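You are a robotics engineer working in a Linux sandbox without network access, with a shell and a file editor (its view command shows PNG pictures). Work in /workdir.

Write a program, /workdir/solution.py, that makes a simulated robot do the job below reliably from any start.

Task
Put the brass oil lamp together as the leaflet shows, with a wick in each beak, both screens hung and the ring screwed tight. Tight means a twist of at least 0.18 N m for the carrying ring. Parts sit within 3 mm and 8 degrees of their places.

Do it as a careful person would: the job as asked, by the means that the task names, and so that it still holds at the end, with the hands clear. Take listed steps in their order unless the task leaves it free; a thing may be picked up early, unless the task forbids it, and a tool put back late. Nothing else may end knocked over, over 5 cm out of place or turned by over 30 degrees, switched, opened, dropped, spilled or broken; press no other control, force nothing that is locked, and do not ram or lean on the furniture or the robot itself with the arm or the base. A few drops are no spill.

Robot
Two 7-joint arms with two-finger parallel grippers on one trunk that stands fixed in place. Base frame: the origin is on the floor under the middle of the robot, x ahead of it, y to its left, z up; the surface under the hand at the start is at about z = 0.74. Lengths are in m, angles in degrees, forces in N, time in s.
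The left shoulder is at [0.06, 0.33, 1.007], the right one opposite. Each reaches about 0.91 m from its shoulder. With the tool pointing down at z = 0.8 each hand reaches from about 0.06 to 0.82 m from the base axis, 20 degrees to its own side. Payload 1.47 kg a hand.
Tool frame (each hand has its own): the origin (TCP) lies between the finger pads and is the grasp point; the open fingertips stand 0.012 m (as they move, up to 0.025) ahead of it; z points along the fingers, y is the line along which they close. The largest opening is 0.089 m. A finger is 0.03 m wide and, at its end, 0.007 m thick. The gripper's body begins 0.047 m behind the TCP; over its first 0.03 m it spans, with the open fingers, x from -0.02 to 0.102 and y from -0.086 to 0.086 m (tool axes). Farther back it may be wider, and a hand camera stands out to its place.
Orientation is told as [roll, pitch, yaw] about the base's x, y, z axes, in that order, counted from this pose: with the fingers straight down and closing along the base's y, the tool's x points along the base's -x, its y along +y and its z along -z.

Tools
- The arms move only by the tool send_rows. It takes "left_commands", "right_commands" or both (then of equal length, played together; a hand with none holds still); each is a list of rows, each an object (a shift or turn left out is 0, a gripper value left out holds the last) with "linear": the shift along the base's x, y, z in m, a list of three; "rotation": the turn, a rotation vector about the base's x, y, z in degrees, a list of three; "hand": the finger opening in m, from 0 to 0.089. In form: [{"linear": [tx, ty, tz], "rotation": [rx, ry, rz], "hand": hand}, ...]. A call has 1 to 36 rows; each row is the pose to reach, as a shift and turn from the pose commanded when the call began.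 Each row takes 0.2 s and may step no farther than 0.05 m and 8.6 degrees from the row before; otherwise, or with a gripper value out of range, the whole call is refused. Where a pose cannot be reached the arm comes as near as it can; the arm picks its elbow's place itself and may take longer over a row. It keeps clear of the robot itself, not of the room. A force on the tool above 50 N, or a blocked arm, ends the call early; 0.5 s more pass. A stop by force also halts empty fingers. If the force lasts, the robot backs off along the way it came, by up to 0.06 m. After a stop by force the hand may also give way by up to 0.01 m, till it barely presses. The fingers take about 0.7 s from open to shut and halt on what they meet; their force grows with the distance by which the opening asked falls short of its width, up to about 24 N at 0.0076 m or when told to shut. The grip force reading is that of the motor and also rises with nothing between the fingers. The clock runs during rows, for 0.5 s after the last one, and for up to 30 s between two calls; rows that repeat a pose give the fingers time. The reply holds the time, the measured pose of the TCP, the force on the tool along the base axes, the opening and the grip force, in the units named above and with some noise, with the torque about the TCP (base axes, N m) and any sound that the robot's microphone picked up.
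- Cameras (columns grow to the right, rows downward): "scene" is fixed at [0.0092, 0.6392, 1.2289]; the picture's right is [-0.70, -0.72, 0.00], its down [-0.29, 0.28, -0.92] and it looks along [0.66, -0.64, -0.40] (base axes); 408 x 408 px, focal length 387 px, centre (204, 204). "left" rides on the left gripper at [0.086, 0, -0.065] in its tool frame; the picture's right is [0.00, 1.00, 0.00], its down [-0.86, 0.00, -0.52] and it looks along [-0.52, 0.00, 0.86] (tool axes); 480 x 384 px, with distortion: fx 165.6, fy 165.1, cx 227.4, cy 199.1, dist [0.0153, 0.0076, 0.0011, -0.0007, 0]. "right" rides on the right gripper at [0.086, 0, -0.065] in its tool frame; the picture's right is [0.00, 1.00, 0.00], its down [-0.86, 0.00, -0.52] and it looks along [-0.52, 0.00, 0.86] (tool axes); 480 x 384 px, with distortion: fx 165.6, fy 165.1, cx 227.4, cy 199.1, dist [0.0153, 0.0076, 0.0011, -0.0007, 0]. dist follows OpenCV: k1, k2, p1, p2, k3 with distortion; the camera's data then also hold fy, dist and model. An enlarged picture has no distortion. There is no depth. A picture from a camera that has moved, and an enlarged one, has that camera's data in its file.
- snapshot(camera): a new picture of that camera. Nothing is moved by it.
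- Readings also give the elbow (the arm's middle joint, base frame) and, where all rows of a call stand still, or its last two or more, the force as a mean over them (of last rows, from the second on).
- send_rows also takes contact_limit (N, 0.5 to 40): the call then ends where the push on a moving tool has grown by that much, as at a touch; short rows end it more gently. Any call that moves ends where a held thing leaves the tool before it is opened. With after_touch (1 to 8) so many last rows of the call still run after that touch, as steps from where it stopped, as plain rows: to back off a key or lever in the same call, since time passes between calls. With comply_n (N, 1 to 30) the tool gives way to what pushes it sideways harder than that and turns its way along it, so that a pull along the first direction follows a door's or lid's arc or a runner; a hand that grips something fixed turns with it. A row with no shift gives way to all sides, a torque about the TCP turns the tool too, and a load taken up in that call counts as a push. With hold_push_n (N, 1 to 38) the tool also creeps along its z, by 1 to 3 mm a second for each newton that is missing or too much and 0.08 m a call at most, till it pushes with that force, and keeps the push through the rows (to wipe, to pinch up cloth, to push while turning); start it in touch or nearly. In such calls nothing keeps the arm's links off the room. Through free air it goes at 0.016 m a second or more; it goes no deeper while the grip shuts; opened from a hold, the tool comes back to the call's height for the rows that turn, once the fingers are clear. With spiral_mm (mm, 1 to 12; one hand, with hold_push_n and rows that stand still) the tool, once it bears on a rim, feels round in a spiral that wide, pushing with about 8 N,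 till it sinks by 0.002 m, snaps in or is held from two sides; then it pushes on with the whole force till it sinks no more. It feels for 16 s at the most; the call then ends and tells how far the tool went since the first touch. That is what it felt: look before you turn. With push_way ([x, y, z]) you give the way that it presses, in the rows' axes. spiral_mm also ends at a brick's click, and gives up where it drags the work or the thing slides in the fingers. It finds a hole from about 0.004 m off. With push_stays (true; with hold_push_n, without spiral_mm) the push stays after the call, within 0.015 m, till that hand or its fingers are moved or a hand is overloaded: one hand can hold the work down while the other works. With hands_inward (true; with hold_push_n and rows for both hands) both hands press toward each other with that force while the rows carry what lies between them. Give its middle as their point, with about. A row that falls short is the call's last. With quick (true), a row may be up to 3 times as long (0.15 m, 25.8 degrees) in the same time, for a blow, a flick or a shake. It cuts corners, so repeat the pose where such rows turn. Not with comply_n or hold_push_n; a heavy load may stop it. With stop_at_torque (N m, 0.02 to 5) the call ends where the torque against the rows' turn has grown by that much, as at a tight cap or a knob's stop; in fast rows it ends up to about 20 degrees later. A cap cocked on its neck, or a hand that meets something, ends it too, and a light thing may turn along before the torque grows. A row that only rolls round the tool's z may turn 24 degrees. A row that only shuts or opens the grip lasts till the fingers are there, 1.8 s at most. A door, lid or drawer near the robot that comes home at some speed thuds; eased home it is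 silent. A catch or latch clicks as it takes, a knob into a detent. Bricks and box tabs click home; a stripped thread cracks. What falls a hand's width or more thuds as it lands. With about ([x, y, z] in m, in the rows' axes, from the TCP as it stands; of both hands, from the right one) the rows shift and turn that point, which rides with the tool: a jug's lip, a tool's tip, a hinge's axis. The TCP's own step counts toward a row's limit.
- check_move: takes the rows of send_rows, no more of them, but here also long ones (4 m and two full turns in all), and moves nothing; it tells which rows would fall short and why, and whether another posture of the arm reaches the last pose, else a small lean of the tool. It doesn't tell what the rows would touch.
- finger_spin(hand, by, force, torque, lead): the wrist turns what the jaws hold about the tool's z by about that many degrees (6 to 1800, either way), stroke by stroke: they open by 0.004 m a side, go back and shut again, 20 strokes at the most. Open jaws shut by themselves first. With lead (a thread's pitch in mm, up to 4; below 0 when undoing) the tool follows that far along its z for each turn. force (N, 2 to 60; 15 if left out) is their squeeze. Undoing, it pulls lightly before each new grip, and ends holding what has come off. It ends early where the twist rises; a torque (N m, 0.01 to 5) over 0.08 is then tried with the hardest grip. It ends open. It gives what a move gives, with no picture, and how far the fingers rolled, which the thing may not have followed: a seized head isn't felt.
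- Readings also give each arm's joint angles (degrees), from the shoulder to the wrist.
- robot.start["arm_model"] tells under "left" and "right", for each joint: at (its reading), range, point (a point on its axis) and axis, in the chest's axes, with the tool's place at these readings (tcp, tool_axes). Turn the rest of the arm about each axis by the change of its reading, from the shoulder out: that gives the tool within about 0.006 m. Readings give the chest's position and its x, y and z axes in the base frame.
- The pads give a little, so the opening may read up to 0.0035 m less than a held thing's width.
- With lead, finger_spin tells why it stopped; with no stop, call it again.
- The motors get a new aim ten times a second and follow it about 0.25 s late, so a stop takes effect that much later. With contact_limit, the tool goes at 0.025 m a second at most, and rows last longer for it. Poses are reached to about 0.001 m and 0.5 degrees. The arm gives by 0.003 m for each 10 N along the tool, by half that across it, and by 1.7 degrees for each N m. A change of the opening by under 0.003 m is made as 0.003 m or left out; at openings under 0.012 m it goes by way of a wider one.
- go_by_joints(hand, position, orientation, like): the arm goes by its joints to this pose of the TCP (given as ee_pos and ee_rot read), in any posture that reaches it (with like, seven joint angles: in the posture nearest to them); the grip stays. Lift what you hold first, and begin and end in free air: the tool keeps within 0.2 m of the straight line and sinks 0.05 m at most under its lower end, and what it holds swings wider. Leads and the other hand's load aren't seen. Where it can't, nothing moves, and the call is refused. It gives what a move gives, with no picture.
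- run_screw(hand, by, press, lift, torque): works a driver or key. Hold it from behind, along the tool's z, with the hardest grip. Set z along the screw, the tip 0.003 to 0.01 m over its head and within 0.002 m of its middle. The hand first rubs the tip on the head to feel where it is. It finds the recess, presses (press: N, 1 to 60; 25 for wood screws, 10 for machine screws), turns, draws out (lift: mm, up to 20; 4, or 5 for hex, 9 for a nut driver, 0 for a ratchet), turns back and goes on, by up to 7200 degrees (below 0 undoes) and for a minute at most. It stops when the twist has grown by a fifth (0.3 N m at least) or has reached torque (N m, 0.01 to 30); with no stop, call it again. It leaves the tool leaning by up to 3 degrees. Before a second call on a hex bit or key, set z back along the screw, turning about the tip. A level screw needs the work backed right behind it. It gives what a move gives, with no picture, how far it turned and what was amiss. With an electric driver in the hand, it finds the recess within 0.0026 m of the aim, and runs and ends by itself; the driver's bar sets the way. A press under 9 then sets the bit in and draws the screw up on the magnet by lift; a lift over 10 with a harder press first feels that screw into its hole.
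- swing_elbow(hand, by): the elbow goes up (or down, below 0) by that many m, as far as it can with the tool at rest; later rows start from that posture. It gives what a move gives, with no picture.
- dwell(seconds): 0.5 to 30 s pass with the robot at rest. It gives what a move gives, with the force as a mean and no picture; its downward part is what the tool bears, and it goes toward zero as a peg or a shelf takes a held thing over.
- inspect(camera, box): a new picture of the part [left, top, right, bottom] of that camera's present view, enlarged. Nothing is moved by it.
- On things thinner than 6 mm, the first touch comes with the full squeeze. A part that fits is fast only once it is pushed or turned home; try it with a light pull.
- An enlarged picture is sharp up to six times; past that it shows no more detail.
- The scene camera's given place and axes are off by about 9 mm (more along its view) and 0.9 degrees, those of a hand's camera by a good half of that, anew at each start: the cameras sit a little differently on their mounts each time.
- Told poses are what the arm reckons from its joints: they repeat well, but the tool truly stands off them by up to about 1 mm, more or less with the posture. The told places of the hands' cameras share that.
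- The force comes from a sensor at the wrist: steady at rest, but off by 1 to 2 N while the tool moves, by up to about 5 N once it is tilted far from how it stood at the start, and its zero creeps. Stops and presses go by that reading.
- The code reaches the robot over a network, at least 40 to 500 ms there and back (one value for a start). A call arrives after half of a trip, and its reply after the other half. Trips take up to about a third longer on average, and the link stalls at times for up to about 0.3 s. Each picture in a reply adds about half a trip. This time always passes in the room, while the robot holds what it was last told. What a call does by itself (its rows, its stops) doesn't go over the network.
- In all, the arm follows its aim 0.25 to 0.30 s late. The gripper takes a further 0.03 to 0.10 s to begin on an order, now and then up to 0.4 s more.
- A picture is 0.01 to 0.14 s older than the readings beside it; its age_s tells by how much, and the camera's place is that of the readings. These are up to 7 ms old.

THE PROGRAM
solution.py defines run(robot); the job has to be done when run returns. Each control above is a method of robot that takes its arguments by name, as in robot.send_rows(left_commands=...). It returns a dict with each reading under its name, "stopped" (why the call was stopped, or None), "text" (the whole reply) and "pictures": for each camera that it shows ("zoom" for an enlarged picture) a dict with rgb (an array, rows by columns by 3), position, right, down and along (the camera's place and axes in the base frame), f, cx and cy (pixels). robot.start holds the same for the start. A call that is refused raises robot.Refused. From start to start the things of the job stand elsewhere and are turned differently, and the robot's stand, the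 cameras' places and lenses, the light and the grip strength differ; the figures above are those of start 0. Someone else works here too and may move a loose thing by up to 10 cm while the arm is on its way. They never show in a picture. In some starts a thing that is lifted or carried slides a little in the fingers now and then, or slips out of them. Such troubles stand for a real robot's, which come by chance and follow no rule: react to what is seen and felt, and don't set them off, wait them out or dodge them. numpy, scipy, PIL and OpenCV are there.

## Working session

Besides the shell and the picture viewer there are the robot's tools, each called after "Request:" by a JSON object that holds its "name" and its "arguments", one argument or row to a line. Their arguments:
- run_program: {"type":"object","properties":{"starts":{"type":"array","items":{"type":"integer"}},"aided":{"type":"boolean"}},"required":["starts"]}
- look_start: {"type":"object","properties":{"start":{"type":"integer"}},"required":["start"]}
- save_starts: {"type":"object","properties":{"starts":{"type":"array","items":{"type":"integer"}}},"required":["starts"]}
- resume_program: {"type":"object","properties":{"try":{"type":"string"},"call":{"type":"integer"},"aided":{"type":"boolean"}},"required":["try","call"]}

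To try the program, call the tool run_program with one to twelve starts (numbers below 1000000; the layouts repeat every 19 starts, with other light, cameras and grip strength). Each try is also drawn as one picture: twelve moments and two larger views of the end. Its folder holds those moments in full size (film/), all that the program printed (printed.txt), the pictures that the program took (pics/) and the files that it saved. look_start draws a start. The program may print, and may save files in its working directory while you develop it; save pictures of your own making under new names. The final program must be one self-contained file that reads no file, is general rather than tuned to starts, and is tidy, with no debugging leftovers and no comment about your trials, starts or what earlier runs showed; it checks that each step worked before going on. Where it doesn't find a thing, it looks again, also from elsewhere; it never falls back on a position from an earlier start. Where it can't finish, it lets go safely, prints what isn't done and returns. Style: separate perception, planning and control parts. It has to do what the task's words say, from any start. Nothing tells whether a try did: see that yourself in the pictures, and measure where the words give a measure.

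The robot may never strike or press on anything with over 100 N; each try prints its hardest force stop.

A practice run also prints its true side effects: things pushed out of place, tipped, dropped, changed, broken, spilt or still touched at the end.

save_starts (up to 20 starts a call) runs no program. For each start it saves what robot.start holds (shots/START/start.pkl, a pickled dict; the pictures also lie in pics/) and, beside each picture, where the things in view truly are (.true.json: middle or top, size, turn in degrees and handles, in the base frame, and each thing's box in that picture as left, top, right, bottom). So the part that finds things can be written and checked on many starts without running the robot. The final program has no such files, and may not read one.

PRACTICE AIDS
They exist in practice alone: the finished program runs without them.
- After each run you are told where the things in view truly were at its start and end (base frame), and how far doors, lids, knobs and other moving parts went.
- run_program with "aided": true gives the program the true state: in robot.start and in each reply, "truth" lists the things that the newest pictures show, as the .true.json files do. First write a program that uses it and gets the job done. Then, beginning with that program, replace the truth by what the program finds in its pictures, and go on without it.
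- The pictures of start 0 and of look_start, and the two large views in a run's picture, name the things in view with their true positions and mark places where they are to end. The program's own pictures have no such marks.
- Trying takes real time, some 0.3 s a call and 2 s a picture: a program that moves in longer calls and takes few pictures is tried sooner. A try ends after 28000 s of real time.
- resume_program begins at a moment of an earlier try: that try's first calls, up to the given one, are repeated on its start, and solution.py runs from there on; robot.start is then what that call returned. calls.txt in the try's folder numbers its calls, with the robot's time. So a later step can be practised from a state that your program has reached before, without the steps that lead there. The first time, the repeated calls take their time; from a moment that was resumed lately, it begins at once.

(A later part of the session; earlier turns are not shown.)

```bash
cd /workdir && cat src/e_planning.py
```

```text
# ======================================================================================
# Planning: grips, seats and the ways to them
# ======================================================================================


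@dataclass(eq=False)
class Grip:
    """The tool's pose in a part's frame, the width between the pads and the middle of their contact."""
    tool: np.ndarray
    width: float
    contact: np.ndarray
    cost: float = 0.0


def grips(width, contact, leans, depth, shift=0, axes=np.eye(4), cost=0.0):
    """Grips that close along y of `axes`, with the camera on either side (sizes in mm, leans in degrees).

    The tool points down and leans over to the +x side. The fingertips reach `depth` past the contact,
    and the pads' middle lies `shift` beside it, towards their upper edge.
    """
    contact, pad = MM * np.array(contact, float), pose((shift * MM, 0, depth * MM - fingertip(width * MM)))
    return [Grip(pose(contact) @ axes @ spin(Y, lean * DEG) @ TOOL_DOWN @ pad @ spin(Z, flip), width * MM, contact, cost)
            for lean in leans for flip in (0, np.pi)]


def about_z(degrees):
    return spin(Z, degrees * DEG)


GRIPS = {
    FOOT: grips(7, (0, 0, 180), (0,), 14) + grips(7, (0, 0, 180), (25, 50), 14, cost=0.2),
    BALUSTER: grips(24, (0, 0, 37), (37, 42), 8) + grips(33, (0, 0, 12), (70, 85, 100), 7, 5, cost=0.5)
    + grips(33, (0, 0, 12), (130, 180), 7, cost=0.5),
    DISH: grips(22, (0, 0, 19.5), (37, 42), 6, 7),
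    BEAD: grips(26.4, (0, 0, 10), (35, 40), 5, 9) + grips(26.4, (0, 0, 10), (75, 90), 8, 6, cost=0.5),
    FONT: grips(53, (0, 0, 26), (0,), 4, axes=about_z(45)) + grips(53, (0, 0, 26), (30,), 5, 3, about_z(45), 0.3)
    + grips(53, (0, 0, 26), (180,), 2.5, axes=about_z(45), cost=0.5),
    WICK: grips(11.8, (0, 0, 20), (0,), 5.5) + grips(11.8, (0, 0, 22), (25,), 4.8, cost=0.3)
    + grips(11.8, (0, 0, 23.5), (45,), 3.2, -12.8, cost=0.5) + grips(11.8, (0, 0, 20), (98,), 4.5, 10.5, cost=0.3),
    COVER: grips(21, (0, 0, 25), (0,), 9) + grips(21, (0, 0, 25), (25, 45), 5.5, 7, cost=0.3)
    + grips(54, (0, 0, 1.5), (120, 150, 180), 6, cost=0.5),
    ARM: grips(20.8, (0, 0, 14), (0,), 10) + grips(20.8, (0, 0, 15), (-25, 25), 6, cost=0.3)
    + [grip for turn in range(30, 180, 30) for grip in grips(20.8, (0, 0, 17), (0,), 5, axes=about_z(turn), cost=0.3)]
    + [grip for side in (1, -1) for roll, width in ((0, 5.6), (90, 6.9))
       for grip in grips(width, (side * 48, 0, 7), (0, 180), 4, axes=spin(X, roll * DEG), cost=0.5)],
    SCREEN: grips(48, (-1, 0, 1.6), (20, 35, 50, 67, 80, 90), 8) + grips(48, (-1, 0, 8), (20, 35, 50), 6, cost=0.3)
    + grips(48, (-1, 0, 1.6), (50, 67, 80, 90), 5, cost=0.4) + grips(48, (-1, 0, 1.6), (20, 35, 50), 6, -9, cost=0.4)
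    + [grip for roll in (33, -33) for grip in grips(53.5, (-1, 0, 1.3), (50, 67, 85, 100), 6, 0, spin(X, roll * DEG), 0.7)]
    + [grip for roll in (70, -70) for grip in grips(64.2, (-1, 0, 0), (60, 75, 105, 120), 6, 0, spin(X, roll * DEG), 1.1)]
    + grips(8.6, (-14, 0, 8), (-90,), 8, cost=0.3) + grips(8.6, (-14, 0, 8), (-110, -70), 4, cost=0.5)
    + [grip for way in (-90, -60, -30, 0, 30, 60, 90)
       for grip in grips(1.9, (-1, 10 * np.sin(way * DEG), -23), (180 - way,), 6, axes=about_z(90), cost=0.7)],
    RING: grips(6, (0, 0, 53), (0,), 11) + grips(40.8, (0, 0, 36.3), (100,), 4.5, -9, about_z(90))
    + grips(40.8, (0, 0, 36.3), (80, 90, 115), 2.5, -9, about_z(90), 0.4),
}
STACK = {BALUSTER: 40 * MM, DISH: 78 * MM, BEAD: 98 * MM, FONT: 118 * MM, COVER: 148 * MM, ARM: 174 * MM, RING: 196 * MM}
SPARES = ((16 * MM, 0.0), (8 * MM, 0.4))  # how much wider than a part the fingers open, and the cost of that
GOOD_ENOUGH, PASSING, NO_WAY = 1.2, 4.0, 100.0  # costs: of a plan that needs no rival, of a handover, of no plan


@dataclass(eq=False)
class Seat:
    """Where a part is to go, on a host or else on the table, and how deep it goes in there."""
    host: Thing | None
    local: np.ndarray
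    depth: float

    @property
    def frame(self):
        return self.host.frame @ self.local if self.host else self.local

    @property
    def entry(self):
        """How far over the seat a hand comes and goes: clear of it with the part, and clear of the part without."""
        return max(self.depth + 0.025, 0.065)

    def frames(self, shape):
        """All the poses in which a part of this shape fills the seat; on the table it may face any way."""
        frames = self.frame @ symmetries(shape)
        if self.host or (self.frame[2, 2] > 0.99 and not shape.order):
            return frames
        turns = [twist(np.r_[0, 0, 0, 0, 0, yaw], carry(self.frame, shape.middle)) for yaw in np.arange(12) * 30 * DEG]
        return np.concatenate([turn @ frames for turn in turns])


@dataclass(eq=False)
class Reach:
    """A hand's way into a piece of work: tool poses from the entry to the work, and the posture at the entry."""
    cost: float
    hand: object
    target: object
    grip: Grip
    opening: float
    way: np.ndarray
    posture: np.ndarray


def cheapest(options):
    return min((option for option in options if option), key=lambda option: option.cost, default=None)


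def symmetries(shape):
    count = shape.order or 24
    return np.array([spin(Z, 2 * np.pi * i / count) for i in range(count)])


def backed(tools, directions, distances):
    """For each tool pose, the poses at these distances from it along its direction."""
    ways = np.repeat(tools[:, None], len(distances), axis=1)
    ways[..., :3, 3] += np.broadcast_to(directions, (len(tools), 3))[:, None] * np.array(distances)[:, None]
    return ways


def tightness(gaps, roomy=0.012):
    """The cost of passing things so closely."""
    return np.where(gaps > 1.5 * MM, 1.5 * (1 - np.minimum(gaps / roomy, 1)) ** 2, np.inf)


def way_gap(space, ways, boxes):
    """The least gap of the hand along each way; the work, at its end, is looked at first."""
    gaps = np.full(len(ways), AMPLE)
    for step in reversed(range(ways.shape[1])):
        open_ways = np.flatnonzero(gaps > 0)
        gaps[open_ways] = np.minimum(gaps[open_ways], space.hand_gap(ways[open_ways, step], boxes))
    return gaps


def best_postures(space, ways):
    """For each way, the best posture at its entry and the cost of following it from there (inf if it can't)."""
    postures, costs = np.zeros((len(ways), 7)), np.full(len(ways), np.inf)
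    if len(ways) == 0:
        return postures, costs
    chain = space.chain
    entries, index = chain.postures(ways[:, 0])
    q, slack, gap = entries, np.full(len(index), np.inf), np.full(len(index), AMPLE)
    for step in range(ways.shape[1]):
        if len(q) == 0:
            return postures, costs
        q, arrived = chain.track(q, ways[index, step], rounds=6)
        slack, gap = np.minimum(slack, chain.slack(q)), np.minimum(gap, space.arm_gap(q))
        keep = arrived & (slack > 0) & (gap > 3 * MM)
        entries, index, q, slack, gap = entries[keep], index[keep], q[keep], slack[keep], gap[keep]
    strain = 1.5 * (1 - np.minimum(slack / (25 * DEG), 1)) ** 2 + tightness(gap, AMPLE)
    strain += abs(entries[:, [2, 4, 6]]) @ (0.1, 0.15, 0.03)
    for k in np.argsort(-strain):
        postures[index[k]], costs[index[k]] = entries[k], strain[k]
    return postures, costs


def best_reach(hand, space, target, grip, ways, extras=0.0):
    """The best of the ways to take or leave a part with a grip, or None."""
    near = norm(ways[..., :3, 3] - 0.25 * ways[..., :3, 2] - hand.chain.shoulder).max(axis=1) < 0.75
    near &= space.floor_gap(ways[:, -1], hand_boxes(grip.width)) > MM
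    ways, extras = ways[near], np.broadcast_to(extras, len(ways))[near]
    options = np.array([tightness(way_gap(space, ways, hand_boxes(grip.width + spare))) + cost for spare, cost in SPARES])
    costs = grip.cost + extras + options.min(axis=0)
    usable = np.flatnonzero(np.isfinite(costs))
    postures, strains = best_postures(space, ways[usable])
    if not np.isfinite(strains).any():
        return None
    best = np.argmin(costs[usable] + strains)
    k = usable[best]
    opening = grip.width + SPARES[np.argmin(options[:, k])][0]
    return Reach(costs[k] + strains[best], hand, target, grip, opening, ways[k], postures[best])


def plan_pick(hand, space, part, grip):
    """The best way to take a part off the table with a grip: straight down, or along the tool."""
    tools = part.frame @ symmetries(part.shape) @ grip.tool
    tools = tools[tools[:, 2, 2] < -0.3]
    leaning = tools[tools[:, 2, 2] > -0.97]
    distances = (0.085, 0.05, 0.02, 0)
    ways = np.concatenate([backed(tools, Z, distances), backed(leaning, unit(0.4 * Z - leaning[:, :3, 2]), distances)])
    return best_reach(hand, space, part, grip, ways, 0.3 * (np.arange(len(ways)) >= len(tools)))


def plan_place(hand, space, shape, seat, grip):
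    """The best way to lower a part into its seat with a grip."""
    tools = seat.frames(shape) @ grip.tool
    upright = tools[:, 2, 2] < (-0.99 if shape is RING and seat.host else 0.15)
    heights = np.r_[seat.entry, np.linspace(seat.depth, 0, int(seat.depth / 0.05) + 2)]
    return best_reach(hand, space, seat, grip, backed(tools[upright], Z, heights + release_height(shape, seat)))


def release_height(shape, seat):
    """How far over its seat a part is let go: with the font on the rod, the rod's tip would meet the palm."""
    return 2 * MM if shape is FONT and seat.host else 0.0


@dataclass
class World:
    """What is known of the table, the things on it and the hands.

    `lamp` lists the foot and what is on it; `site` is where it is to be built.
    """
    table: Table
    hands: list
    things: list = field(default_factory=list)
    lamp: list = field(default_factory=list)
    site: np.ndarray = field(default_factory=lambda: np.array([0.5, 0, TABLE_TOP]))
    tight: bool = False

    def other(self, hand):
        return self.hands[hand is self.hands[0]]

    def loose(self, shape=None):
        held = [hand.load for hand in self.hands]
        return [thing for thing in self.things if thing not in self.lamp + held and shape in (None, thing.shape)]

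    def mounted(self, shape):
        return [thing for thing in self.lamp if thing.shape is shape]

    def mount(self, part):
        """Counts a part to the lamp."""
        self.things += [part] * (part not in self.things)
        self.lamp.append(part)
        balance_arm(self.lamp)

    def space(self, hand, posture=None, work=(), ignoring=()):
        """The room for a hand, with the other arm where it is or else in the given posture."""
        other = self.other(hand)
        tools, links = other.chain.spheres(other.q if posture is None else posture)
        things = [thing for thing in self.things if thing not in (hand.load, *work, *ignoring)]
        things.append(Thing(hand_shape(round(other.opening / MM)), tools[0]))
        return Space(hand.chain, self.table, np.vstack([links[0], other.chain.column()]), cloud_of(things), cloud_of(work))

    def free_space(self, hand, work=(), ignoring=()):
        """The room for a hand once the other one is out of the way."""
        return self.space(hand, self.other(hand).home, work, ignoring)


def cloud_of(things):
    return np.vstack([np.empty((0, 4))] + [thing.cloud for thing in things])


def free_seats(world, shape):
    """The seats on the lamp that wait for a part of this shape."""
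    foot = world.lamp[0]
    if shape is WICK:
        seats = [Seat(world.mounted(FONT)[0], turn @ WICK_SOCKET, 11.6 * MM) for turn in symmetries(FONT)]
    elif shape is SCREEN:
        # The arm tips on the rod: a socket sinks under a screen, and it stands high while the other one is loaded.
        arm, sag = world.mounted(ARM)[0], 74 * MM * ARM_TIP
        sunk, depth = inverse(arm.frame) @ raised(levelled(arm), -sag), 13.3 * MM + sag * (1 + len(world.mounted(SCREEN)))
        seats = [Seat(arm, sunk @ turn @ SCREEN_SOCKET, depth) for turn in symmetries(ARM)]
    else:
        host = world.mounted(FONT)[0] if shape is ARM else foot
        # The screen arm is to lie square to the right hand's reach, so that this hand gets at both its ends.
        turn = heading(foot.frame[:3, 3] - world.hands[1].chain.shoulder) + np.pi / 2 - heading(host.frame[:2, 0])
        turn -= wrap(turn, np.pi / 2) * (shape is ARM)
        height = foot.frame[2, 3] + STACK[shape] - host.frame[2, 3]
        seats = [Seat(host, pose(height * Z) @ spin(Z, turn), FOOT.height - STACK[shape])]
    return [seat for seat in seats if all(norm(seat.frame[:3, 3] - part.frame[:3, 3]) > 0.02 for part in world.mounted(shape))]


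def plan_fetch(world, parts, seats):
    """Shares the seats out among the parts. Returns the easiest pick and its seat, or None.

    The hand that picks a part can seat it, or else pass it to the other hand.
    """
    shape = parts[0].shape

    @cache
    def room(hand, part):
        return world.free_space(hand, [part]) if part else world.free_space(hand, world.lamp, parts)

    @cache
    def pick(hand, part, grip):
        return plan_pick(hand, room(hand, part), part, grip)

    @cache
    def place(hand, seat, grip):
        return plan_place(hand, room(hand, None), shape, seat, grip)

    def route(part, seat):
        picks, best, least = [], None, NO_WAY
        for grip in sorted(GRIPS[shape], key=lambda grip: grip.cost):
            if least < GOOD_ENOUGH + 2 * grip.cost:
                break
            for option in filter(None, (pick(hand, part, grip) for hand in world.hands)):
                picks.append(option)
                onward = option.cost < least and place(option.hand, seat, grip)
                if onward and option.cost + onward.cost < least:
                    best, least = option, option.cost + onward.cost
        for option in sorted(picks, key=lambda option: option.cost)[:8]:
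            if option.cost + PASSING < least:
                onward = [place(world.other(option.hand), seat, grip) for grip in GRIPS[shape]]
                if plan_meeting(world, option.hand, part, option.grip, onward):
                    return option.cost + PASSING, option
        return least, best

    routes = [[route(part, seat) for seat in seats] for part in parts]
    costs = np.array([[cost for cost, _ in row] for row in routes])
    i, j = min(zip(*linear_sum_assignment(costs)), key=lambda pair: costs[pair])
    return (routes[i][j][1], seats[j]) if costs[i, j] < NO_WAY else None


def mating_grips(shape, held, onward):
    """How the other hand can take a held part, clear of the hand that holds it: (cost, place, way in the part's frame)."""
    holding = Thing(hand_shape(round(held.width / MM)), held.tool).cloud
    parting = np.vstack([Thing(hand_shape(round((held.width + SPARES[1][0]) / MM)), held.tool @ pose(-back * Z)).cloud
                         for back in (0, 0.015, 0.04)])
    options = []
    for place in filter(None, onward):
        tools = symmetries(shape) @ place.grip.tool
        ways = backed(tools, -tools[:, :3, 2], (0.085, 0.04, 0.015, 0))
        open_hand = hand_boxes(place.grip.width + SPARES[0][0])
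        gaps = box_gap(ways.reshape(-1, 4, 4), open_hand, holding).reshape(len(ways), -1).min(axis=1)
        gaps = np.minimum(gaps, box_gap(tools, hand_boxes(place.grip.width), np.vstack([holding, parting])))
        if gaps.max() > 2.5 * MM:
            options.append((place.cost + tightness(gaps.max()), place, ways[np.argmax(gaps)]))
    return sorted(options, key=lambda option: option[0])


def plan_meeting(world, giver, part, held, onward):
    """Where one hand passes a part to the other, for one of the onward places: the ways of both, or None."""
    taker, table, random = world.other(giver), world.table, np.random.default_rng(0)
    spaces = {hand: world.free_space(hand, ignoring=[part]) for hand in world.hands}
    giving = backed(held.tool[None], -held.tool[:3, 2], (0, 0.04, 0.085))[0]
    for _, place, taking in mating_grips(part.shape, held, onward)[:3]:
        frames = np.tile(np.eye(4), (6000, 1, 1))
        frames[:, :3, :3] = Rotation.random(len(frames), random).as_matrix()
        frames[:, :3, 3] = random.uniform((table.front + 0.06, -0.25, table.top + 0.1), (0.62, 0.25, table.top + 0.32), (len(frames), 3))
        sides = ((giver, giving, held, SPARES[1][0]), (taker, taking, place.grip, SPARES[0][0]))
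        for hand, way, _, _ in sides:
            ahead = frames[:, :3, :3] @ way[0, :3, 2]
            frames = frames[(ahead[:, 2] < 0.1) & (ahead[:, 0] > -0.3) & (ahead[:, 1] * hand.side < 0.1)]
        frames = frames[:250]
        costs, postures = 3 * (frames[:, 2, 3] - table.top), []
        for hand, way, grip, spare in sides:
            ways, boxes = frames[:, None] @ way, hand_boxes(grip.width + spare)
            gaps = np.minimum(way_gap(spaces[hand], ways[:, [0, -1]], boxes), spaces[hand].floor_gap(ways[:, -1], boxes))
            entries, strains = best_postures(spaces[hand], ways)
            costs = costs + strains + 2 * tightness(gaps - 0.015)
            postures.append(entries)
        for k in np.argsort(costs)[:min(np.isfinite(costs).sum(), 10)]:
            arrived = taker.chain.track(postures[1][k], frames[k] @ taking[-1:], rounds=8)[0]
            if world.space(taker, postures[0][k], ignoring=[part]).arm_gap(np.vstack([postures[1][k], arrived])).min() > 0.01:
                return [Reach(costs[k], hand, part, grip, grip.width + spare, frames[k] @ way, entries[k])
                        for (hand, way, grip, spare), entries in zip(sides, postures)]
    return None


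def distances_to(things, spots):
    """How far each spot on the table is from each thing, seen from above."""
    return np.array([cKDTree(thing.cloud[:, :2]).query(spots[:, :2])[0] for thing in things])


def choose_site(world):
    """Where to build the lamp: in good reach of both hands and away from the parts that go on late.

    Returns the foot's place and the parts that have to be set aside for it.
    """
    foot, table = world.lamp[0], world.table
    spots = level_grid(np.arange(max(table.front + 0.08, 0.36), 0.64, 0.01), np.arange(-0.16, 0.17, 0.01)).reshape(-1, 3)
    spots = np.vstack([foot.frame[:3, 3], spots])
    things = world.loose()
    distances = distances_to(things, spots)
    blocking = distances < 0.072
    blocking[:, 0] = False
    costs = 0.7 * (np.arange(len(spots)) > 0) + 3 * abs(spots[:, 1])
    for hand in world.hands:
        costs += (np.maximum(norm((spots - hand.chain.shoulder)[:, :2]) - 0.54, 0) / 0.05) ** 2
    for thing, distance, blocks in zip(things, distances, blocking):
        late = thing.shape in (WICK, COVER, ARM, SCREEN, RING)
        crowding = (1.5 if late else 0.3) * np.maximum(1 - (distance - 0.07) / (0.08 if late else 0.04), 0) ** 2
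        moving = np.inf if thing.shape not in GRIPS else 1.5 if thing.frame[2, 2] > 0.99 else 3.0
        costs += np.where(blocks, moving, crowding)
    best = np.argmin(costs)
    return spots[best], [thing for thing, blocks in zip(things, blocking) if blocks[best]]


def spare_seats(world, part, frames, shared=False):
    """Free spots on the table for a part that lies as in these poses, near it and well away from the lamp's site.

    They are in good reach of one hand, or of both if `shared`.
    """
    table, shape = world.table, part.shape
    spots = level_grid(np.arange(table.front, table.back, 0.03), np.arange(table.right, table.left, 0.03)).reshape(-1, 3)
    room = distances_to([thing for thing in world.things if thing is not part], spots).min(axis=0) - shape.radius
    reach = (np.max if shared else np.min)([norm(spots - hand.chain.shoulder) for hand in world.hands], axis=0)
    away = norm((spots - part.middle)[:, :2])
    costs = away + (away < 0.04) + 4 * np.maximum(0.06 - room, 0) + (4 if shared else 2) * np.maximum(reach - 0.55, 0)
    costs += 10 * (~table.holds(spots, shape.radius + 0.04) | (room < 0.025) | (norm(spots - world.site) < shape.radius + 0.15))
    seats = []
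    for _ in range(2):
        spot = spots[np.argmin(costs)]
        costs += 5 * (norm(spots - spot) < 0.15)
        for frame in frames:
            low = np.r_[carry(frame, shape.middle)[:2], carry(frame, shape.vertices)[:, 2].min()]
            seats.append(Seat(None, pose(spot - low) @ frame, 0.05))
    return seats


def natural_rest(shape):
    """How a part is best left on the table: upright, or a screen face up on its hook."""
    return spin(Y, -67 * DEG) if shape is SCREEN else np.eye(4)


def plan_aside(world, part):
    """The pick and the spare seat for moving a loose part out of the way, or None."""
    return plan_fetch(world, [part], spare_seats(world, part, [part.frame, natural_rest(part.shape)]))


def plan_clearing(world, parts, seats):
    """A move that frees one of the parts for the seats: that of a close neighbour, or of the part itself. Else None."""

    def fetchable(candidates, gone):
        return plan_fetch(replace(world, things=[thing for thing in world.things if thing not in gone]), candidates, seats)

    points = cloud_of(parts)
    gaps = {thing: distances_to([thing], points).min() for thing in world.loose() if thing.shape in GRIPS and thing not in parts}
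    crowding = sorted((thing for thing in gaps if gaps[thing] < 0.05), key=gaps.get)
    for count, thing in enumerate(crowding, 1):
        if fetchable(parts, crowding[:count]) and (plan := plan_aside(world, thing)):
            return plan
    for part in parts:
        for seat in spare_seats(world, part, [natural_rest(part.shape), part.frame], shared=True):
            if fetchable([Thing(part.shape, seat.frame)], [part]) and (plan := plan_fetch(world, [part], [seat])):
                return plan
    return None


def plan_nudge(world, part, length=0.07):
    """How shut fingers can push a part along the table into more room, or None."""
    table, boxes, points = world.table, hand_boxes(0.0), part.cloud[:, :3]
    things = [thing for thing in world.things if thing is not part]
    tree, top = cKDTree(cloud_of(things)[:, :3]), points[:, 2].max() - table.top
    turns = np.array([about_z(yaw) @ spin(Y, lean * DEG) @ TOOL_DOWN @ about_z(roll) @ pose(-fingertip(0.0) * Z)
                      for yaw in range(0, 360, 30) for lean in (0, 25, 45) for roll in range(0, 360 if lean else 1, 90)])
    turns[:, 2, 3] -= (turns[:, 2, :3] @ box_corners(boxes).T).min(axis=1) + turns[:, 2, 3]
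    ways, costs = [], []
    for way in np.c_[circle(1, 12), np.zeros(12)]:
        end = part.middle + length * way
        gaps = [tree.query(points + share * length * way, distance_upper_bound=0.01)[0].min() for share in (0, 0.15, 0.4, 0.7, 1)]
        if min(gaps[1:]) < min(gaps[0], 3 * MM) or not table.holds(end, part.shape.radius + 0.02):
            continue
        room = distances_to(things, points + length * way).min()
        crowding = 30 * max(0.05 - room, 0) + 30 * max(0.2 - norm((end - world.site)[:2]), 0)
        start = (part.middle + way * (np.min((points - part.middle) @ way) - 0.021)) * (1, 1, 0)
        steps = [(0, 0.085), (0, 0.03), (0, 0), (0.03, 0), (0.06, 0), (length + 0.01, 0), (length, 0.085)]
        for height in (1.5 * MM, 12 * MM)[:1 + (top > 0.018)]:
            ways.append(np.stack([pose(start + along * way + (table.top + height + up) * Z) @ turns for along, up in steps], axis=1))
            costs.append(crowding + 40 * height + 2 * (1 + turns[:, 2, 2]) + 0.7 * (1 - abs(turns[:, :3, 1] @ way)))
    options = []
    for hand in world.hands if ways else ():
        space, order = world.free_space(hand, ignoring=[part]), np.argsort(np.concatenate(costs))
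        paths = np.concatenate(ways)[order]
        totals = np.concatenate(costs)[order] + tightness(box_gap(paths[:, 2], boxes, part.cloud), 5 * MM)
        totals += tightness(way_gap(space, paths, boxes))
        usable = np.argsort(totals)[:min(np.isfinite(totals).sum(), 60)]
        options += [Reach(totals[k] + strain, hand, part, None, 0.0, paths[k], posture)
                    for k, posture, strain in zip(usable, *best_postures(space, paths[usable])) if np.isfinite(strain)]
    return cheapest(options)


def plan_shift(world):
    """How a hand takes the foot by its rod to the site: the pick, and the least height that clears the things."""
    foot = world.lamp[0]
    shift = (world.site - foot.frame[:3, 3]) * (1, 1, 0)
    path = foot.frame[:3, 3] + np.linspace(0, 1, 40)[:, None] * shift
    passed = [thing for thing, distance in zip(world.loose(), distances_to(world.loose(), path)) if distance.min() < 0.07]
    lift = max([thing.cloud[:, 2].max() - world.table.top + 0.004 for thing in passed], default=0) + 0.008
    picks = []
    for hand, grip in itertools.product(world.hands, GRIPS[FOOT]):
        tools = foot.frame @ symmetries(FOOT) @ grip.tool
        steps = [(0.085, 0), (0, 0), (lift, 0), (lift, 0.33), (lift, 0.67), (lift, 1), (0, 1), (0.085, 1)]
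        ways = np.stack([pose(height * Z + share * shift) @ tools for height, share in steps], axis=1)
        picks.append(best_reach(hand, world.free_space(hand, ignoring=[foot]), foot, grip, ways))
    pick = cheapest(picks)
    return pick and replace(pick, way=pick.way[:2]), lift


def seated_tool(hand, seat):
    """The tool's pose that brings its load into a seat with the least turn."""
    part = hand.load
    if part.shape.order and part.shape is not RING:
        frames = seat.frame @ symmetries(part.shape)
        return frames[np.argmin(norm(turn_between(part.frame, frames)))] @ hand.grip.tool
    turn = Rotation.align_vectors(seat.frame[:3, 2], part.frame[:3, 2])[0].as_matrix()
    return pose(seat.frame[:3, 3], turn @ part.frame[:3, :3]) @ hand.grip.tool


def plan_stop(hand, space, tools, extras):
    """The best posture for waiting with open fingers at one of these tool poses, or None."""
    postures, costs = best_postures(space, np.array(tools)[:, None])
    costs += extras + tightness(space.hand_gap(np.array(tools), hand_boxes(FULL_OPENING)) - 0.01)
    return postures[np.argmin(costs)] if np.isfinite(costs).any() else None


def plan_home(world, hand):
    """Where a hand waits, out of the other one's way, with its camera on the lamp's site."""
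    options = list(itertools.product((0.31, 0.35), (0.38, 0.34, 0.30), (15, 5, -5)))
    tools = []
    for x, y, tilt in options:
        place = np.array([x, hand.side * y, world.table.top + 0.37])
        tools.append(pose(place) @ spin(Z, heading(world.site - place)) @ spin(Y, -tilt * DEG) @ TOOL_DOWN)
    posture = plan_stop(hand, world.space(hand), tools, np.array(options) @ (2, -6, -0.02))
    return hand.home if posture is None else posture


def plan_lookout(world, hand, eye, yaw, dip):
    """The posture that puts a hand's camera at or near a point, looking this way, or None."""
    options = list(itertools.product((0, 10, 20), (0, 0.04, 0.08)))
    mount, tools = hand.camera.told, []
    for turn, back in options:
        frame = spin(Z, hand.side * (yaw + turn) * DEG) @ spin(Y, dip * DEG - np.arcsin(mount[2, 2])) @ TOOL_DOWN
        tools.append(pose(eye - back * X - carry(frame, mount[:3, 3])) @ frame)
    return plan_stop(hand, world.space(hand), tools, np.array(options) @ (0.06, 15))


def far_lookouts(table, hand, shift):
    """Where a hand's camera surveys its half of the table from: places, yaws and dips (degrees)."""
    middle = np.array([table.front, table.right + (0.86 if hand.side > 0 else 0.38), table.top + 0.385])
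    return [(middle + (x + shift[0], hand.side * (y + shift[1]), 0), yaw, dip)
            for x, y, yaw, dip in ((0.02, 0, 0, 58), (0.14, -0.07, 10, 50), (0.47, -0.03, 170, 66), (0.30, 0.03, 180, 59))]


def near_lookouts(thing, hand):
    """Where a hand's camera sees a thing from, close and from all sides: places, yaws and dips (degrees)."""
    return [(thing.middle - 0.25 * (about_z(hand.side * yaw) @ spin(Y, dip * DEG))[:3, 0], yaw, dip)
            for yaw, dip in ((-55, 48), (0, 75), (55, 48), (170, 58))]
```

```bash
cd /workdir && cat src/f_control.py
```

```text
# ======================================================================================
# Control: the hands
# ======================================================================================

MOST_ROWS = 36


class Mishap(Exception):
    """A step has not worked out."""


class Refusal(Mishap):
    """The robot has turned a call down, and nothing has moved."""


class Hand:
    """An arm with its gripper and its camera. Both hands share one dict of the newest readings."""

    def __init__(self, robot, name, readings):
        self.robot, self.name, self.readings = robot, name, readings
        self.side = 1 if name == "left" else -1
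        chest = pose(readings["chest position"], Rotation.from_matrix(np.transpose(readings["chest axes"])).as_matrix())
        self.chain = Chain(readings["arm_model"][name], chest)
        self.camera = Camera.of(readings["pictures"][name], self.tool)
        self.home = self.q
        self.load = self.grip = None

    def read(self, key):
        return np.array(self.readings[f"{self.name}_{key}"], float)

    @property
    def tool(self):
        return tool_pose(self.read("ee_pos"), self.read("ee_rot"))

    @property
    def q(self):
        return np.radians(self.read("joint angles"))

    @property
    def opening(self):
        return float(np.clip(self.read("finger_gap"), 0, FULL_OPENING))

    @property
    def torque(self):
        """The twist against a clockwise roll, in N m."""
        return -self.read("wrist_torque") @ self.tool[:3, 2]

    @property
    def boxes(self):
        """The gripper and its load as boxes in the tool's frame."""
        load = [(inverse(self.grip.tool) @ self.load.shape.boxes[0], self.load.shape.boxes[1])] if self.load else []
        return merged([hand_boxes(self.opening)] + load)

    def call(self, control, **arguments):
        """Runs one of the robot's controls and keeps track of the load. Returns why it stopped early, or None."""
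        try:
            self.readings.update(control(**arguments))
        except self.robot.Refused as refusal:
            raise Refusal(f"the {self.name} arm refused a move ({refusal})") from None
        if self.load:
            self.load.frame = self.tool @ inverse(self.grip.tool)
            if self.opening < 0.4 * self.grip.width:
                lost, self.load = self.load, None
                lost.frame = raised(lost.frame, TABLE_TOP - lost.cloud[:, 2].min())
                raise Mishap(f"the {lost.shape.name} slipped out of the fingers")
        return self.readings["stopped"]

    def send(self, rows, **options):
        return self.call(self.robot.send_rows, **{f"{self.name}_commands": rows}, **options)

    def follow(self, way, **options):
        """Takes the tool through poses, one a row. Returns why it stopped early, or None."""
        for first in range(0, len(way), MOST_ROWS):
            start = self.tool
            rows = [{"linear": (frame - start)[:3, 3].tolist(), "rotation": np.degrees(turn_between(start, frame)).tolist()}
                    for frame in way[first:first + MOST_ROWS]]
            if stopped := self.send(rows, **options):
                return stopped
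        return None

    def move(self, *goals, stride=0.015):
        """Takes the tool through free air, straight from goal to goal."""
        way = [frame for a, b in zip((self.tool, *goals), goals) for frame in straight_way(a, b, stride, 5 * DEG)]
        if self.follow(way) or norm((self.tool - goals[-1])[:3, 3]) > 0.012:
            raise Mishap(f"the {self.name} hand did not get where it was sent")

    def feel(self, legs, limit):
        """Takes the tool along (goal, stride) legs until it meets something. Returns whether it did."""
        starts = [self.tool] + [goal for goal, _ in legs]
        way = [frame for start, (goal, stride) in zip(starts, legs) for frame in straight_way(start, goal, stride, 2 * DEG)]
        return bool(self.follow(way, contact_limit=limit))

    def wriggle(self, width):
        """Presses the load down while feeling about for the way in. Returns whether it has found one."""
        return bool(self.send([{}] * 2, hold_push_n=5, spiral_mm=width / MM, push_way=[0, 0, -1]))

    def roll(self, degrees, stride, **options):
        """Turns the tool about its own axis, clockwise as seen from behind. Returns why it stopped early, or None."""
        axis, count = self.tool[:3, 2], int(np.ceil(abs(degrees) / stride))
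        return self.send([{"rotation": (axis * degrees * (i + 1) / count).tolist()} for i in range(count)], **options)

    def swing(self, posture, splits=4):
        """Goes straight through joint space, in legs short enough for the robot to accept them."""
        way = joint_way(self.q, posture)
        tools = self.chain.forward(way)[0]
        places = tools[:, :3, 3]
        stray = norm(places - np.linspace(places[0], places[-1], len(places))).max()
        if stray < 0.12 and places[:, 2].min() > places[[0, -1], 2].min() - 0.03:
            with suppress(Refusal):
                if self.call(self.robot.go_by_joints, hand=self.name, position=places[-1].tolist(),
                             orientation=tool_angles(tools[-1]).tolist(), like=np.degrees(posture).tolist()):
                    raise Mishap(f"the {self.name} arm was stopped on its way")
                return
        if splits:
            self.swing((way[0] + posture) / 2, splits - 1)
            self.swing(posture, splits - 1)
        else:
            self.move(*tools[1:])

    def open(self, opening):
        """Lets go of any load and sets the fingers this far apart."""
        opening, self.load = min(float(opening), FULL_OPENING), None
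        if abs(opening - self.opening) > 2 * MM:
            self.send([{"hand": opening}])

    def grasp(self, part, grip):
        """Shuts the fingers on a part and checks that they hold it as meant."""
        self.send([{"hand": 0.0}])
        if not max(grip.width - 5 * MM, 0.4 * grip.width) < self.opening < grip.width + 4 * MM:
            raise Mishap(f"the fingers did not get hold of the {part.shape.name}")
        self.load, tool = part, inverse(part.frame) @ self.tool
        self.grip = replace(grip, tool=tool @ pose(carry(inverse(tool), grip.contact) * Y))

    def picture(self, window):
        self.call(self.robot.inspect, camera=self.name, box=[int(edge) for edge in window])
        return self.readings["pictures"]["zoom"]
```

```bash
cd /workdir && cat dev/lg.sh dev/wrap.py dev/tr.py dev/wlog.py; ls runs | tail -8; grep -n "Trying\|Giving" runs/027_start23/log.txt runs/027_start25/log.txt runs/027_start28/log.txt runs/027_start20/log.txt runs/027_start37/log.txt
```

```text
#!/bin/bash
# lg.sh run_dir [from-pattern] [to-pattern] : key events of a log
sed -n "/${2:-FIRST_LOOK}/,/${3:-^END}/p" /workdir/runs/$1/log.txt | grep -v " zoom " | grep -E "^[A-Z]|contact_limit|STOP|>>|hold_push|Error|File" | sed -E 's/ +/ /g; s/\[ /[/g; s/STOP stopped in row ([0-9]+) \([a-z]+ hand\): the force on the tool changed.*/TOUCH \1/; s/contact_limit=/c/; s/ rows / /; s/-0\.([] ])/0\1/g; s/([0-9])\.([] ])/\1\2/g; s/ r\[0 0 0\]//g' | cut -c1-190


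# ---------------- development logging (not part of the final program) ----------------
import pickle as _pickle, time as _time, traceback as _traceback
np.set_printoptions(precision=1, suppress=True, linewidth=250)
_LOG, _TXT, _N, _TRUTH = [], open("log.txt", "w"), [0], {}
def _say(*a):
    print(*a, file=_TXT, flush=True)
_call = Hand.call
def _logged_call(self, control, **k):
    _N[0] += 1
    before = self.tool
    try:
        return _call(self, control, **k)
    finally:
        r, name = self.readings, "zoom" if "camera" in k else "joints" if "like" in k else "rows" if any("commands" in x for x in k) else "other"
        if name == "zoom": extra = k["box"]
        elif name == "joints": extra = f"dq {np.degrees(self.q) - k['like']}" if abs(np.degrees(self.q) - k["like"]).max() > 4 else ""
        else: extra = " ".join(f"{a}={len(b) if 'commands' in a else b}" for a, b in k.items()).replace(self.name + "_commands", "n")
        if name != "zoom":
            extra = f"{extra} P{self.tool[:3, 3] * 1000} F{self.read('ft_force')} T{self.read('wrist_torque') * 100} g{self.opening * 1000:.1f}"
        _say(f"  {_N[0]} t{r['time']:.0f} {self.name[0]} {name} {extra} {'STOP ' + str(r['stopped'])[:250] if r['stopped'] else ''}")
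        t = r.get("text", "")
        for line in t.split("\n"):
            if ("sound" in line.lower() or "short" in line.lower() or "heard" in line.lower()) and name != "zoom": _say("     >>", line[:200])
Hand.call = _logged_call
def _view(v): return dict(rgb=cv2.imencode(".png", v.rgb)[1], told=v.told, f=v.f, centre=v.centre, size=v.size, blinds=v.blinds, camera=dict(vars(v.camera)))
def _things(ts): return [(t.shape.name, t.frame.copy()) for t in ts]
_view_through = view_through
def view_through(world, hand, windows):
    v = _view_through(world, hand, windows); v.truth = hand.readings.get("truth"); v.n = _N[0]; _W[:] = [world]
    _VIEWS[_N[0]] = dict(_view(v), truth=v.truth, hand=hand.name, tool=hand.tool, things=_things(world.things), gap=hand.opening)
    return v
_W, _VIEWS, _KNOWN = [], {}, []
def _delta(a, b, axes=np.eye(3), at=(0, 0, 0)): return f"d{(carry(b, at) - carry(a, at)) @ axes * 1000} r{np.degrees(turn_between(a, b)) @ axes}"
_confirm = confirm
def confirm(part, views, scene):
    before, rec = part.frame, dict(kind="confirm", views=[v.n for v in views], scene=_things(scene), shape=part.shape.name, part=scene.index(part) if part in scene else None)
    ok = _confirm(part, views, scene)
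    if len(views) < 3 or not ok: _say(f"CONFIRM {part.shape.name} {ok} {_delta(before, part.frame, at=part.shape.middle)}")
    _LOG.append(dict(rec, ok=ok, after=part.frame)); return ok
_locate_load = locate_load
_LAST = {}
def locate_load(load, tool, views, scene):
    held = _locate_load(load, tool, views, scene)
    _LAST.update(load=load, frame=load.frame, tool=tool)
    if held.frame is not load.frame: _say(f"SLID {load.shape.name} {_delta(load.frame, held.frame, tool[:3, :3], load.shape.middle)} sup {held.support:.2f}/{held.seen}")
    return held
_locate_lamp = locate_lamp
def locate_lamp(lamp, views, scene, held=()):
    before = [t.frame for t in lamp]
    ok = _locate_lamp(lamp, views, scene, held)
    msg = [f"{h.shape.name.split()[-1]} {_delta(_LAST['frame'], h.frame, _LAST['tool'][:3, :3], h.shape.middle)} s{h.support:.2f}/{h.seen}" for h in held]
    msg += [f"| {t.shape.name.split()[-1]} " + (f"{(t.frame - b)[:2, 3] * 1000}" if t.shape is FOOT else f"{np.degrees(turn_between(b, t.frame))[2]:.1f}") for t, b in zip(lamp, before) if t.shape in (FOOT, FONT, ARM)]
    _say(f"LOCATE#{len(_LOG)}" if held else f"LAMP#{len(_LOG)}", *msg, "" if ok else "NO LAMP")
    sc = list(scene) + list(held)
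    _LOG.append(dict(kind="locate", views=[v.n for v in views], after=_things(sc), lamp=[sc.index(t) for t in lamp], part=len(sc) - 1 if held else sc.index(lamp[-1]),
                     held=held[0].frame if held else lamp[-1].frame, corr=[v.frame for v in views], before=before)); return ok
_seen_in_seat = seen_in_seat
def seen_in_seat(part, views, scene):
    ok = _seen_in_seat(part, views, scene)
    t = Thing(part.shape, part.frame, IN_SEAT); fit([t], views, [x for x in scene if x is not part], (3, 2.5, 2, 1.5, 1))
    _say(f"SEATED {part.shape.name} {ok} {_delta(part.frame, t.frame, at=part.shape.middle)} s{t.support:.2f}/{t.seen}"); return ok
_find_rest = find_rest
def find_rest(shape, views, scene, table):
    f = _find_rest(shape, views, scene, table)
    tr = [t for t in (views[-1].truth or []) if f and "centre" in t and t["name"][-4:] == shape.name[-4:] and norm(np.array(t["centre"]) - f.middle) < .03] if views else []
    _say(f"REST#{len(_LOG)} {shape.name} n{len(views)}", f and f"{f.middle * 1000} t{np.degrees(np.arccos(np.clip(f.frame[2, 2], -1, 1))):.0f} m{merit(f, views):.2f}", [(t["centre"], t["tilt"]) for t in tr])
    _say("   rivals", [(fallen, round(merit(t, views), 2), round(np.degrees(np.arccos(np.clip(t.frame[2, 2], -1, 1))))) for fallen in (False, True) for t in find_shape(shape, 1, views, scene, table, fallen)])
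    _LOG.append(dict(kind="rest", views=[v.n for v in views], scene=_things(scene), shape=shape.name, after=f and f.frame)); return f
def _announce(name):
    f = globals()[name]
    def g(*a, **k):
        t0 = _time.process_time()
        def tell(x):
            if isinstance(x, Reach): return f"<{x.hand.name} grip {[i for s in GRIPS for i, g in enumerate(GRIPS[s]) if g is x.grip]} cost {x.cost:.1f} at {x.way[-1][:3, 3] * 1000} z{x.way[-1][:3, 2]}>"
            return x.name if isinstance(x, (Shape, Hand)) else x.shape.name if isinstance(x, Thing) else ""
        _say(name.upper(), *filter(None, map(tell, a)), getattr(next_shape(a[0]), "name", "") if name == "mount_next" else "")
        try:
            result = f(*a, **k)
            if name in ("take_stock", "first_look"): _say("STOCK missing", [x.name for x in missing(a[0].things)], *[f"{t.shape.name.split()[-1]}{t.middle * 1000}t{np.degrees(np.arccos(np.clip(t.frame[2, 2], -1, 1))):.0f}" for t in a[0].loose() if name == "take_stock" and t.seen and t.shape.colour == BRASS and t not in _KNOWN]); _KNOWN[:] = a[0].things
            return result
        except Mishap as e:
            _say("MISHAP in", name, e); raise
    globals()[name] = g
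for _name in "first_look take_stock make_room mount_next pick pass_over put_on screw_down put_down unload plan_clearing nudge last_look shift_foot".split():
    if _name in globals(): _announce(_name)
_run = run
def run(robot):
    t0 = _time.process_time()
    try:
        _run(robot)
    except Exception:
        _say(_traceback.format_exc()); print(_traceback.format_exc()[-900:])
    finally:
        w = _W[0] if _W else None
        _say("END cpu", round(_time.process_time() - t0), "calls", _N[0])
        _pickle.dump(dict(log=_LOG, views=_VIEWS, things=w and _things(w.things), table=w and vars(w.table)), open("log.pkl", "wb"))
# tr.py run pattern [from to]: changes of the truth of things whose name holds pattern, over the logged views
import pickle,sys,re
d=pickle.load(open(f'/workdir/runs/{sys.argv[1]}/log.pkl','rb')); lo,hi=map(int,sys.argv[3:5]) if len(sys.argv)>4 else (0,1e9); last=set()
for n,v in d['views'].items():
    if lo<=n<=hi and v['truth']:
        now=[f"{t['name'].split()[-1]}{[round(x*1000) for x in t['centre']]}y{t.get('yaw'):.0f}t{t.get('tilt')}".replace(' ','') for t in v['truth'] if re.search(sys.argv[2],t['name']) and 'centre' in t]
        new=[x for x in now if x not in last]; last|=set(now)
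        if new: print(n,*new)
# world_at(run, n): the planner's world at a logged view
__name__='x'
exec(open('/workdir/dev/tplan.py').read())
def world_at(run,n):
    d=pickle.load(open(f'runs/{run}/log.pkl','rb')); s=int(run.split('start')[1])%19; st=pickle.load(open(f'shots/{s}/start.pkl','rb'))
    n=max(k for k in d['views'] if k<=n)
    w=World(Table(**d['table']),[H(st,x) for x in('left','right')],as_things(d['views'][n]['things']))
    foot=w.loose(FOOT)[0]; w.site=foot.frame[:3,3].copy()
    w.lamp=[foot]+sorted([t for t in w.things if t is not foot and t.shape.colour==BRASS and t.middle[2]>.79 and norm((t.middle-foot.middle)[:2])<.1],key=lambda t:ORDER.index(t.shape))
    for h in w.hands: h.camera=None; h.q=h.home=plan_home(w,h)
    return w
026_start6
026_start9
027_start20
027_start23
027_start25
027_start28
027_start31
027_start37
```

```bash
cd /workdir && grep -n "MISHAP\|STOCK" runs/027_start23/log.txt | cut -c1-220; echo; grep -n "MISHAP\|STOCK" runs/027_start25/log.txt | cut -c1-220
```

```text
34:STOCK missing []
364:MISHAP in mount_next the cover slipped out of the fingers
365:TAKE_STOCK 
393:STOCK missing []
406:MISHAP in mount_next the screen arm slipped out of the fingers
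407:TAKE_STOCK 
445:STOCK missing [] arm[ 465.8 -491.6  751. ]t0
489:MISHAP in mount_next the screen slipped out of the fingers
490:TAKE_STOCK 
529:STOCK missing [] screen[ 574.1 -115.3  746.8]t67
612:MISHAP in put_on the screen is not seen in its seat
613:MISHAP in mount_next the screen is not seen in its seat
614:TAKE_STOCK 
652:STOCK missing [] screen[503.  -95.3 749.7]t90
723:MISHAP in put_on the screen is not seen in its seat
724:MISHAP in mount_next the screen is not seen in its seat
725:TAKE_STOCK 
812:STOCK missing ['screen']
814:MISHAP in mount_next no screen is to be seen
815:TAKE_STOCK 
854:STOCK missing [] screen[759.3 150.2 762.5]t68
862:MISHAP in pick the screen is not where it was
863:MISHAP in mount_next the screen is not where it was
864:TAKE_STOCK 
960:STOCK missing [] screen[765.6 155.5 750.8]t99
963:MISHAP in mount_next no hand can get the screen to its seat
964:TAKE_STOCK 
990:STOCK missing []
993:MISHAP in mount_next no hand can get the screen to its seat

37:STOCK missing []
437:MISHAP in put_on the right hand did not get where it was sent
438:MISHAP in mount_next the right hand did not get where it was sent
449:TAKE_STOCK 
494:STOCK missing [] screen[ 387.1 -107.9  748.4]t74
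523:MISHAP in put_on the right hand did not get where it was sent
524:MISHAP in mount_next the right hand did not get where it was sent
535:TAKE_STOCK 
580:STOCK missing [] screen[ 387.6 -107.9  748.1]t75
611:MISHAP in put_on the right hand did not get where it was sent
612:MISHAP in mount_next the right hand did not get where it was sent
622:TAKE_STOCK 
667:STOCK missing [] screen[ 388.5 -107.   748.2]t74
698:MISHAP in put_on the right hand did not get where it was sent
699:MISHAP in mount_next the right hand did not get where it was sent
709:TAKE_STOCK 
754:STOCK missing [] screen[ 386.8 -107.5  748.1]t75
783:MISHAP in put_on the right hand did not get where it was sent
784:MISHAP in mount_next the right hand did not get where it was sent
794:TAKE_STOCK 
839:STOCK missing [] screen[ 386.5 -108.1  748.1]t75
870:MISHAP in put_on the right hand did not get where it was sent
871:MISHAP in mount_next the right hand did not get where it was sent
881:TAKE_STOCK 
926:STOCK missing [] screen[ 389.3 -108.   748.4]t80
955:MISHAP in put_on the right hand did not get where it was sent
956:MISHAP in mount_next the right hand did not get where it was sent
967:TAKE_STOCK 
1012:STOCK missing [] screen[ 388.1 -107.9  748.2]t80
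1026:MISHAP in mount_next the screen is not held in a way to seat it
1035:TAKE_STOCK 
1079:STOCK missing [] screen[ 417.1 -137.7  748.2]t80
1104:MISHAP in put_on the right hand did not get where it was sent
1105:MISHAP in mount_next the right hand did not get where it was sent
```

```bash
cd /workdir && cat src/c_vision_track.py
```

```text
# ======================================================================================
# Perception: keeping track of known things
# ======================================================================================

ON_TABLE = np.array([4 * MM, 4 * MM, 0.05 * MM, 0.03 * DEG, 0.03 * DEG, 8 * DEG])
ON_ROD = np.array([0.1 * MM, 0.1 * MM, 0.05 * MM, 0.03 * DEG, 0.03 * DEG, 8 * DEG])
IN_SEAT = np.array([0.7 * MM, 0.7 * MM, 1.5 * MM, 2 * DEG, 2 * DEG, 4 * DEG])
IN_HAND = np.array([1.5 * MM, 0.7 * MM, 1.5 * MM, 0.15 * DEG, 0.4 * DEG, 0.15 * DEG])
ARM_TIP, SCREEN_HANG = 3 * DEG, twist(np.r_[0, 0, 0, 0, 4.5 * DEG, 0], (-8.7 * MM, 0, 12.3 * MM))
SLID = np.array([2 * MM, 0.7 * MM, 2 * MM, DEG, 6 * DEG, DEG])


def settle(thing):
    """Sets a thing that all but touches the table onto it, and gives a round one its standard roll and way up."""
    if thing.shape is BEAD and thing.frame[2, 2] < 0:
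        thing.frame = thing.frame @ twist(np.r_[0, 0, 0, np.pi * X], BEAD.middle)
    if not thing.shape.order and thing.frame[2, 2] < 0.99:
        thing.frame = thing.frame @ spin(Z, heading(thing.frame[2, :2]))
    if abs(over_table(thing)) < 3 * MM:
        thing.frame = raised(thing.frame, -over_table(thing))
    return thing


def visible_fill(thing, views, scene):
    """How much of a thing's inside has its colour, where no hand and nothing wooden hides it."""
    points, values = carry(thing.frame, thing.shape.core), []
    for view in views:
        likeness, shown = sample(view, view.colours[thing.shape.colour][0], points)
        values += list(likeness[shown & ~view.hidden(points, [other for other in scene if other.shape.colour == WOOD])])
    return np.mean(values) if len(values) > 5 else 1.0


def confirm(part, views, scene):
    """Refines the place of a thing on the table. Returns False if the views show that it isn't there."""
    trial = Thing(part.shape, part.frame, ON_TABLE)
    others = [thing for thing in scene if thing is not part]
    fit([trial], views, others, (5, 3, 2, 1.5, 1))
    if visible_fill(trial, views, others) < 0.55 or (trial.seen > 20 and trial.support < 0.4):
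        return False
    if trial.seen > 20:
        part.frame = trial.frame
    return True


def as_one(members):
    """Parts of the lamp as one thing that stands on the table and turns about the rod."""
    base = pose((*members[0].frame[:2, 3], TABLE_TOP))
    shape = joined("lamp", [(part.shape, inverse(base) @ part.frame) for part in members])
    shape.middle = shape.middle * Z
    return Thing(shape, base, ON_TABLE if shape.order else np.r_[ON_TABLE[:5], 0.01 * DEG])


def shift_members(members, body):
    """Lets parts of the lamp follow the thing that was made of them and has been fitted."""
    base = pose((*members[0].frame[:2, 3], TABLE_TOP))
    motion = pose((*body.frame[:2, 3], TABLE_TOP)) @ spin(Z, heading(body.frame[:2, 0])) @ inverse(base)
    for part in members:
        part.frame = motion @ part.frame


def levelled(arm):
    """The screen arm's pose without its tip."""
    return pose(arm.middle) @ spin(Z, heading(arm.frame[:2, 0])) @ pose(-ARM.middle)


def balance_arm(lamp):
    """Lets the screens hang in their sockets' play, and the arm tip on the rod if it carries only one."""
    screens = [part for part in lamp if part.shape is SCREEN]
    for arm in (part for part in lamp if part.shape is ARM):
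        behind = any((screen.middle - arm.middle) @ arm.frame[:3, 0] < 0 for screen in screens[:1])
        arm.frame = levelled(arm) @ spin(Z, np.pi * behind) @ twist(np.r_[0, 0, 0, 0, ARM_TIP * (len(screens) == 1), 0], ARM.middle)
        for screen, turn in zip(screens, symmetries(ARM)):
            screen.frame = arm.frame @ turn @ SCREEN_SOCKET @ SCREEN_HANG


def locate_turning(lamp, views, scene):
    """Refines how the font and the screen arm, with what they carry, are turned on the rod."""
    for host, guest in ((FONT, WICK), (ARM, SCREEN)):
        if members := [part for part in lamp if part.shape in (host, guest)]:
            rigid = [part for part in members if part.shape is not SCREEN]
            body = replace(as_one(rigid), give=ON_ROD)
            fit([body], views, [thing for thing in scene if thing not in rigid], (3, 3, 3, 3, 2, 1, 1))
            shift_members(members, body)


def locate_lamp(lamp, views, scene, held=()):
    """Refines the poses of the lamp, of its font and arm, and of any held thing. Returns whether the lamp is there.

    They are found in the reckoning of the arm that took the first view.
    """
    cameras = [view.loosen() for view in views[1:]]
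    rigid = [part for part in lamp if part.shape not in (SCREEN, RING)]
    body = as_one(rigid)
    others = [thing for thing in scene if thing not in rigid]
    fit([body, *held], views, others + [body, *held], (6, 4, 3, 2, 1.5, 1, 1), cameras)
    if body.seen > 40 and body.support < 0.35:
        return False
    shift_members(lamp, body)
    locate_turning(lamp, views, scene + list(held))
    return True


def locate_load(load, tool, views, scene):
    """A held part, ready to be fitted: where it is meant to be, or where it has slid to in the fingers."""
    others, closing = [thing for thing in scene if thing is not load], tool[:3, 1]
    best = held = Thing(load.shape, load.frame, IN_HAND, tool[:3, :3])
    fit([held], views, others, (4, 3, 2, 1.5, 1))
    slides = itertools.product((2 * MM, 7 * MM, 12 * MM), (0, -12 * DEG, 12 * DEG)) if held.support < 0.8 else ()
    for drop, turn in slides:
        slide = twist(np.r_[drop * (closing * closing[2] - Z), turn * closing], tool[:3, 3])
        trial = Thing(load.shape, slide @ load.frame, SLID, tool[:3, :3])
        fit([trial], views, others, (4, 3, 2, 1.5, 1))
        trial.support -= 0.1 + 8 * norm(trial.middle - load.middle) + 0.2 * norm(turn_between(load.frame, trial.frame))
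        if trial.seen > max(80, 0.6 * held.seen) and trial.support > max(best.support, 0.5):
            best = trial
    return replace(best, frame=load.frame if best is held else best.frame, give=IN_HAND)


def seen_in_seat(part, views, scene):
    """Whether a part is where it should sit on the lamp, or None if the views can't tell."""
    trial = Thing(part.shape, part.frame, IN_SEAT)
    fit([trial], views, [thing for thing in scene if thing is not part], (3, 2.5, 2, 1.5, 1))
    if trial.seen < 12:
        return None
    near = norm(trial.middle - part.middle) < 4 * MM and norm(np.cross(trial.frame[:3, 2], part.frame[:3, 2])) < 12 * DEG
    return bool(near and trial.support > 0.35)
```

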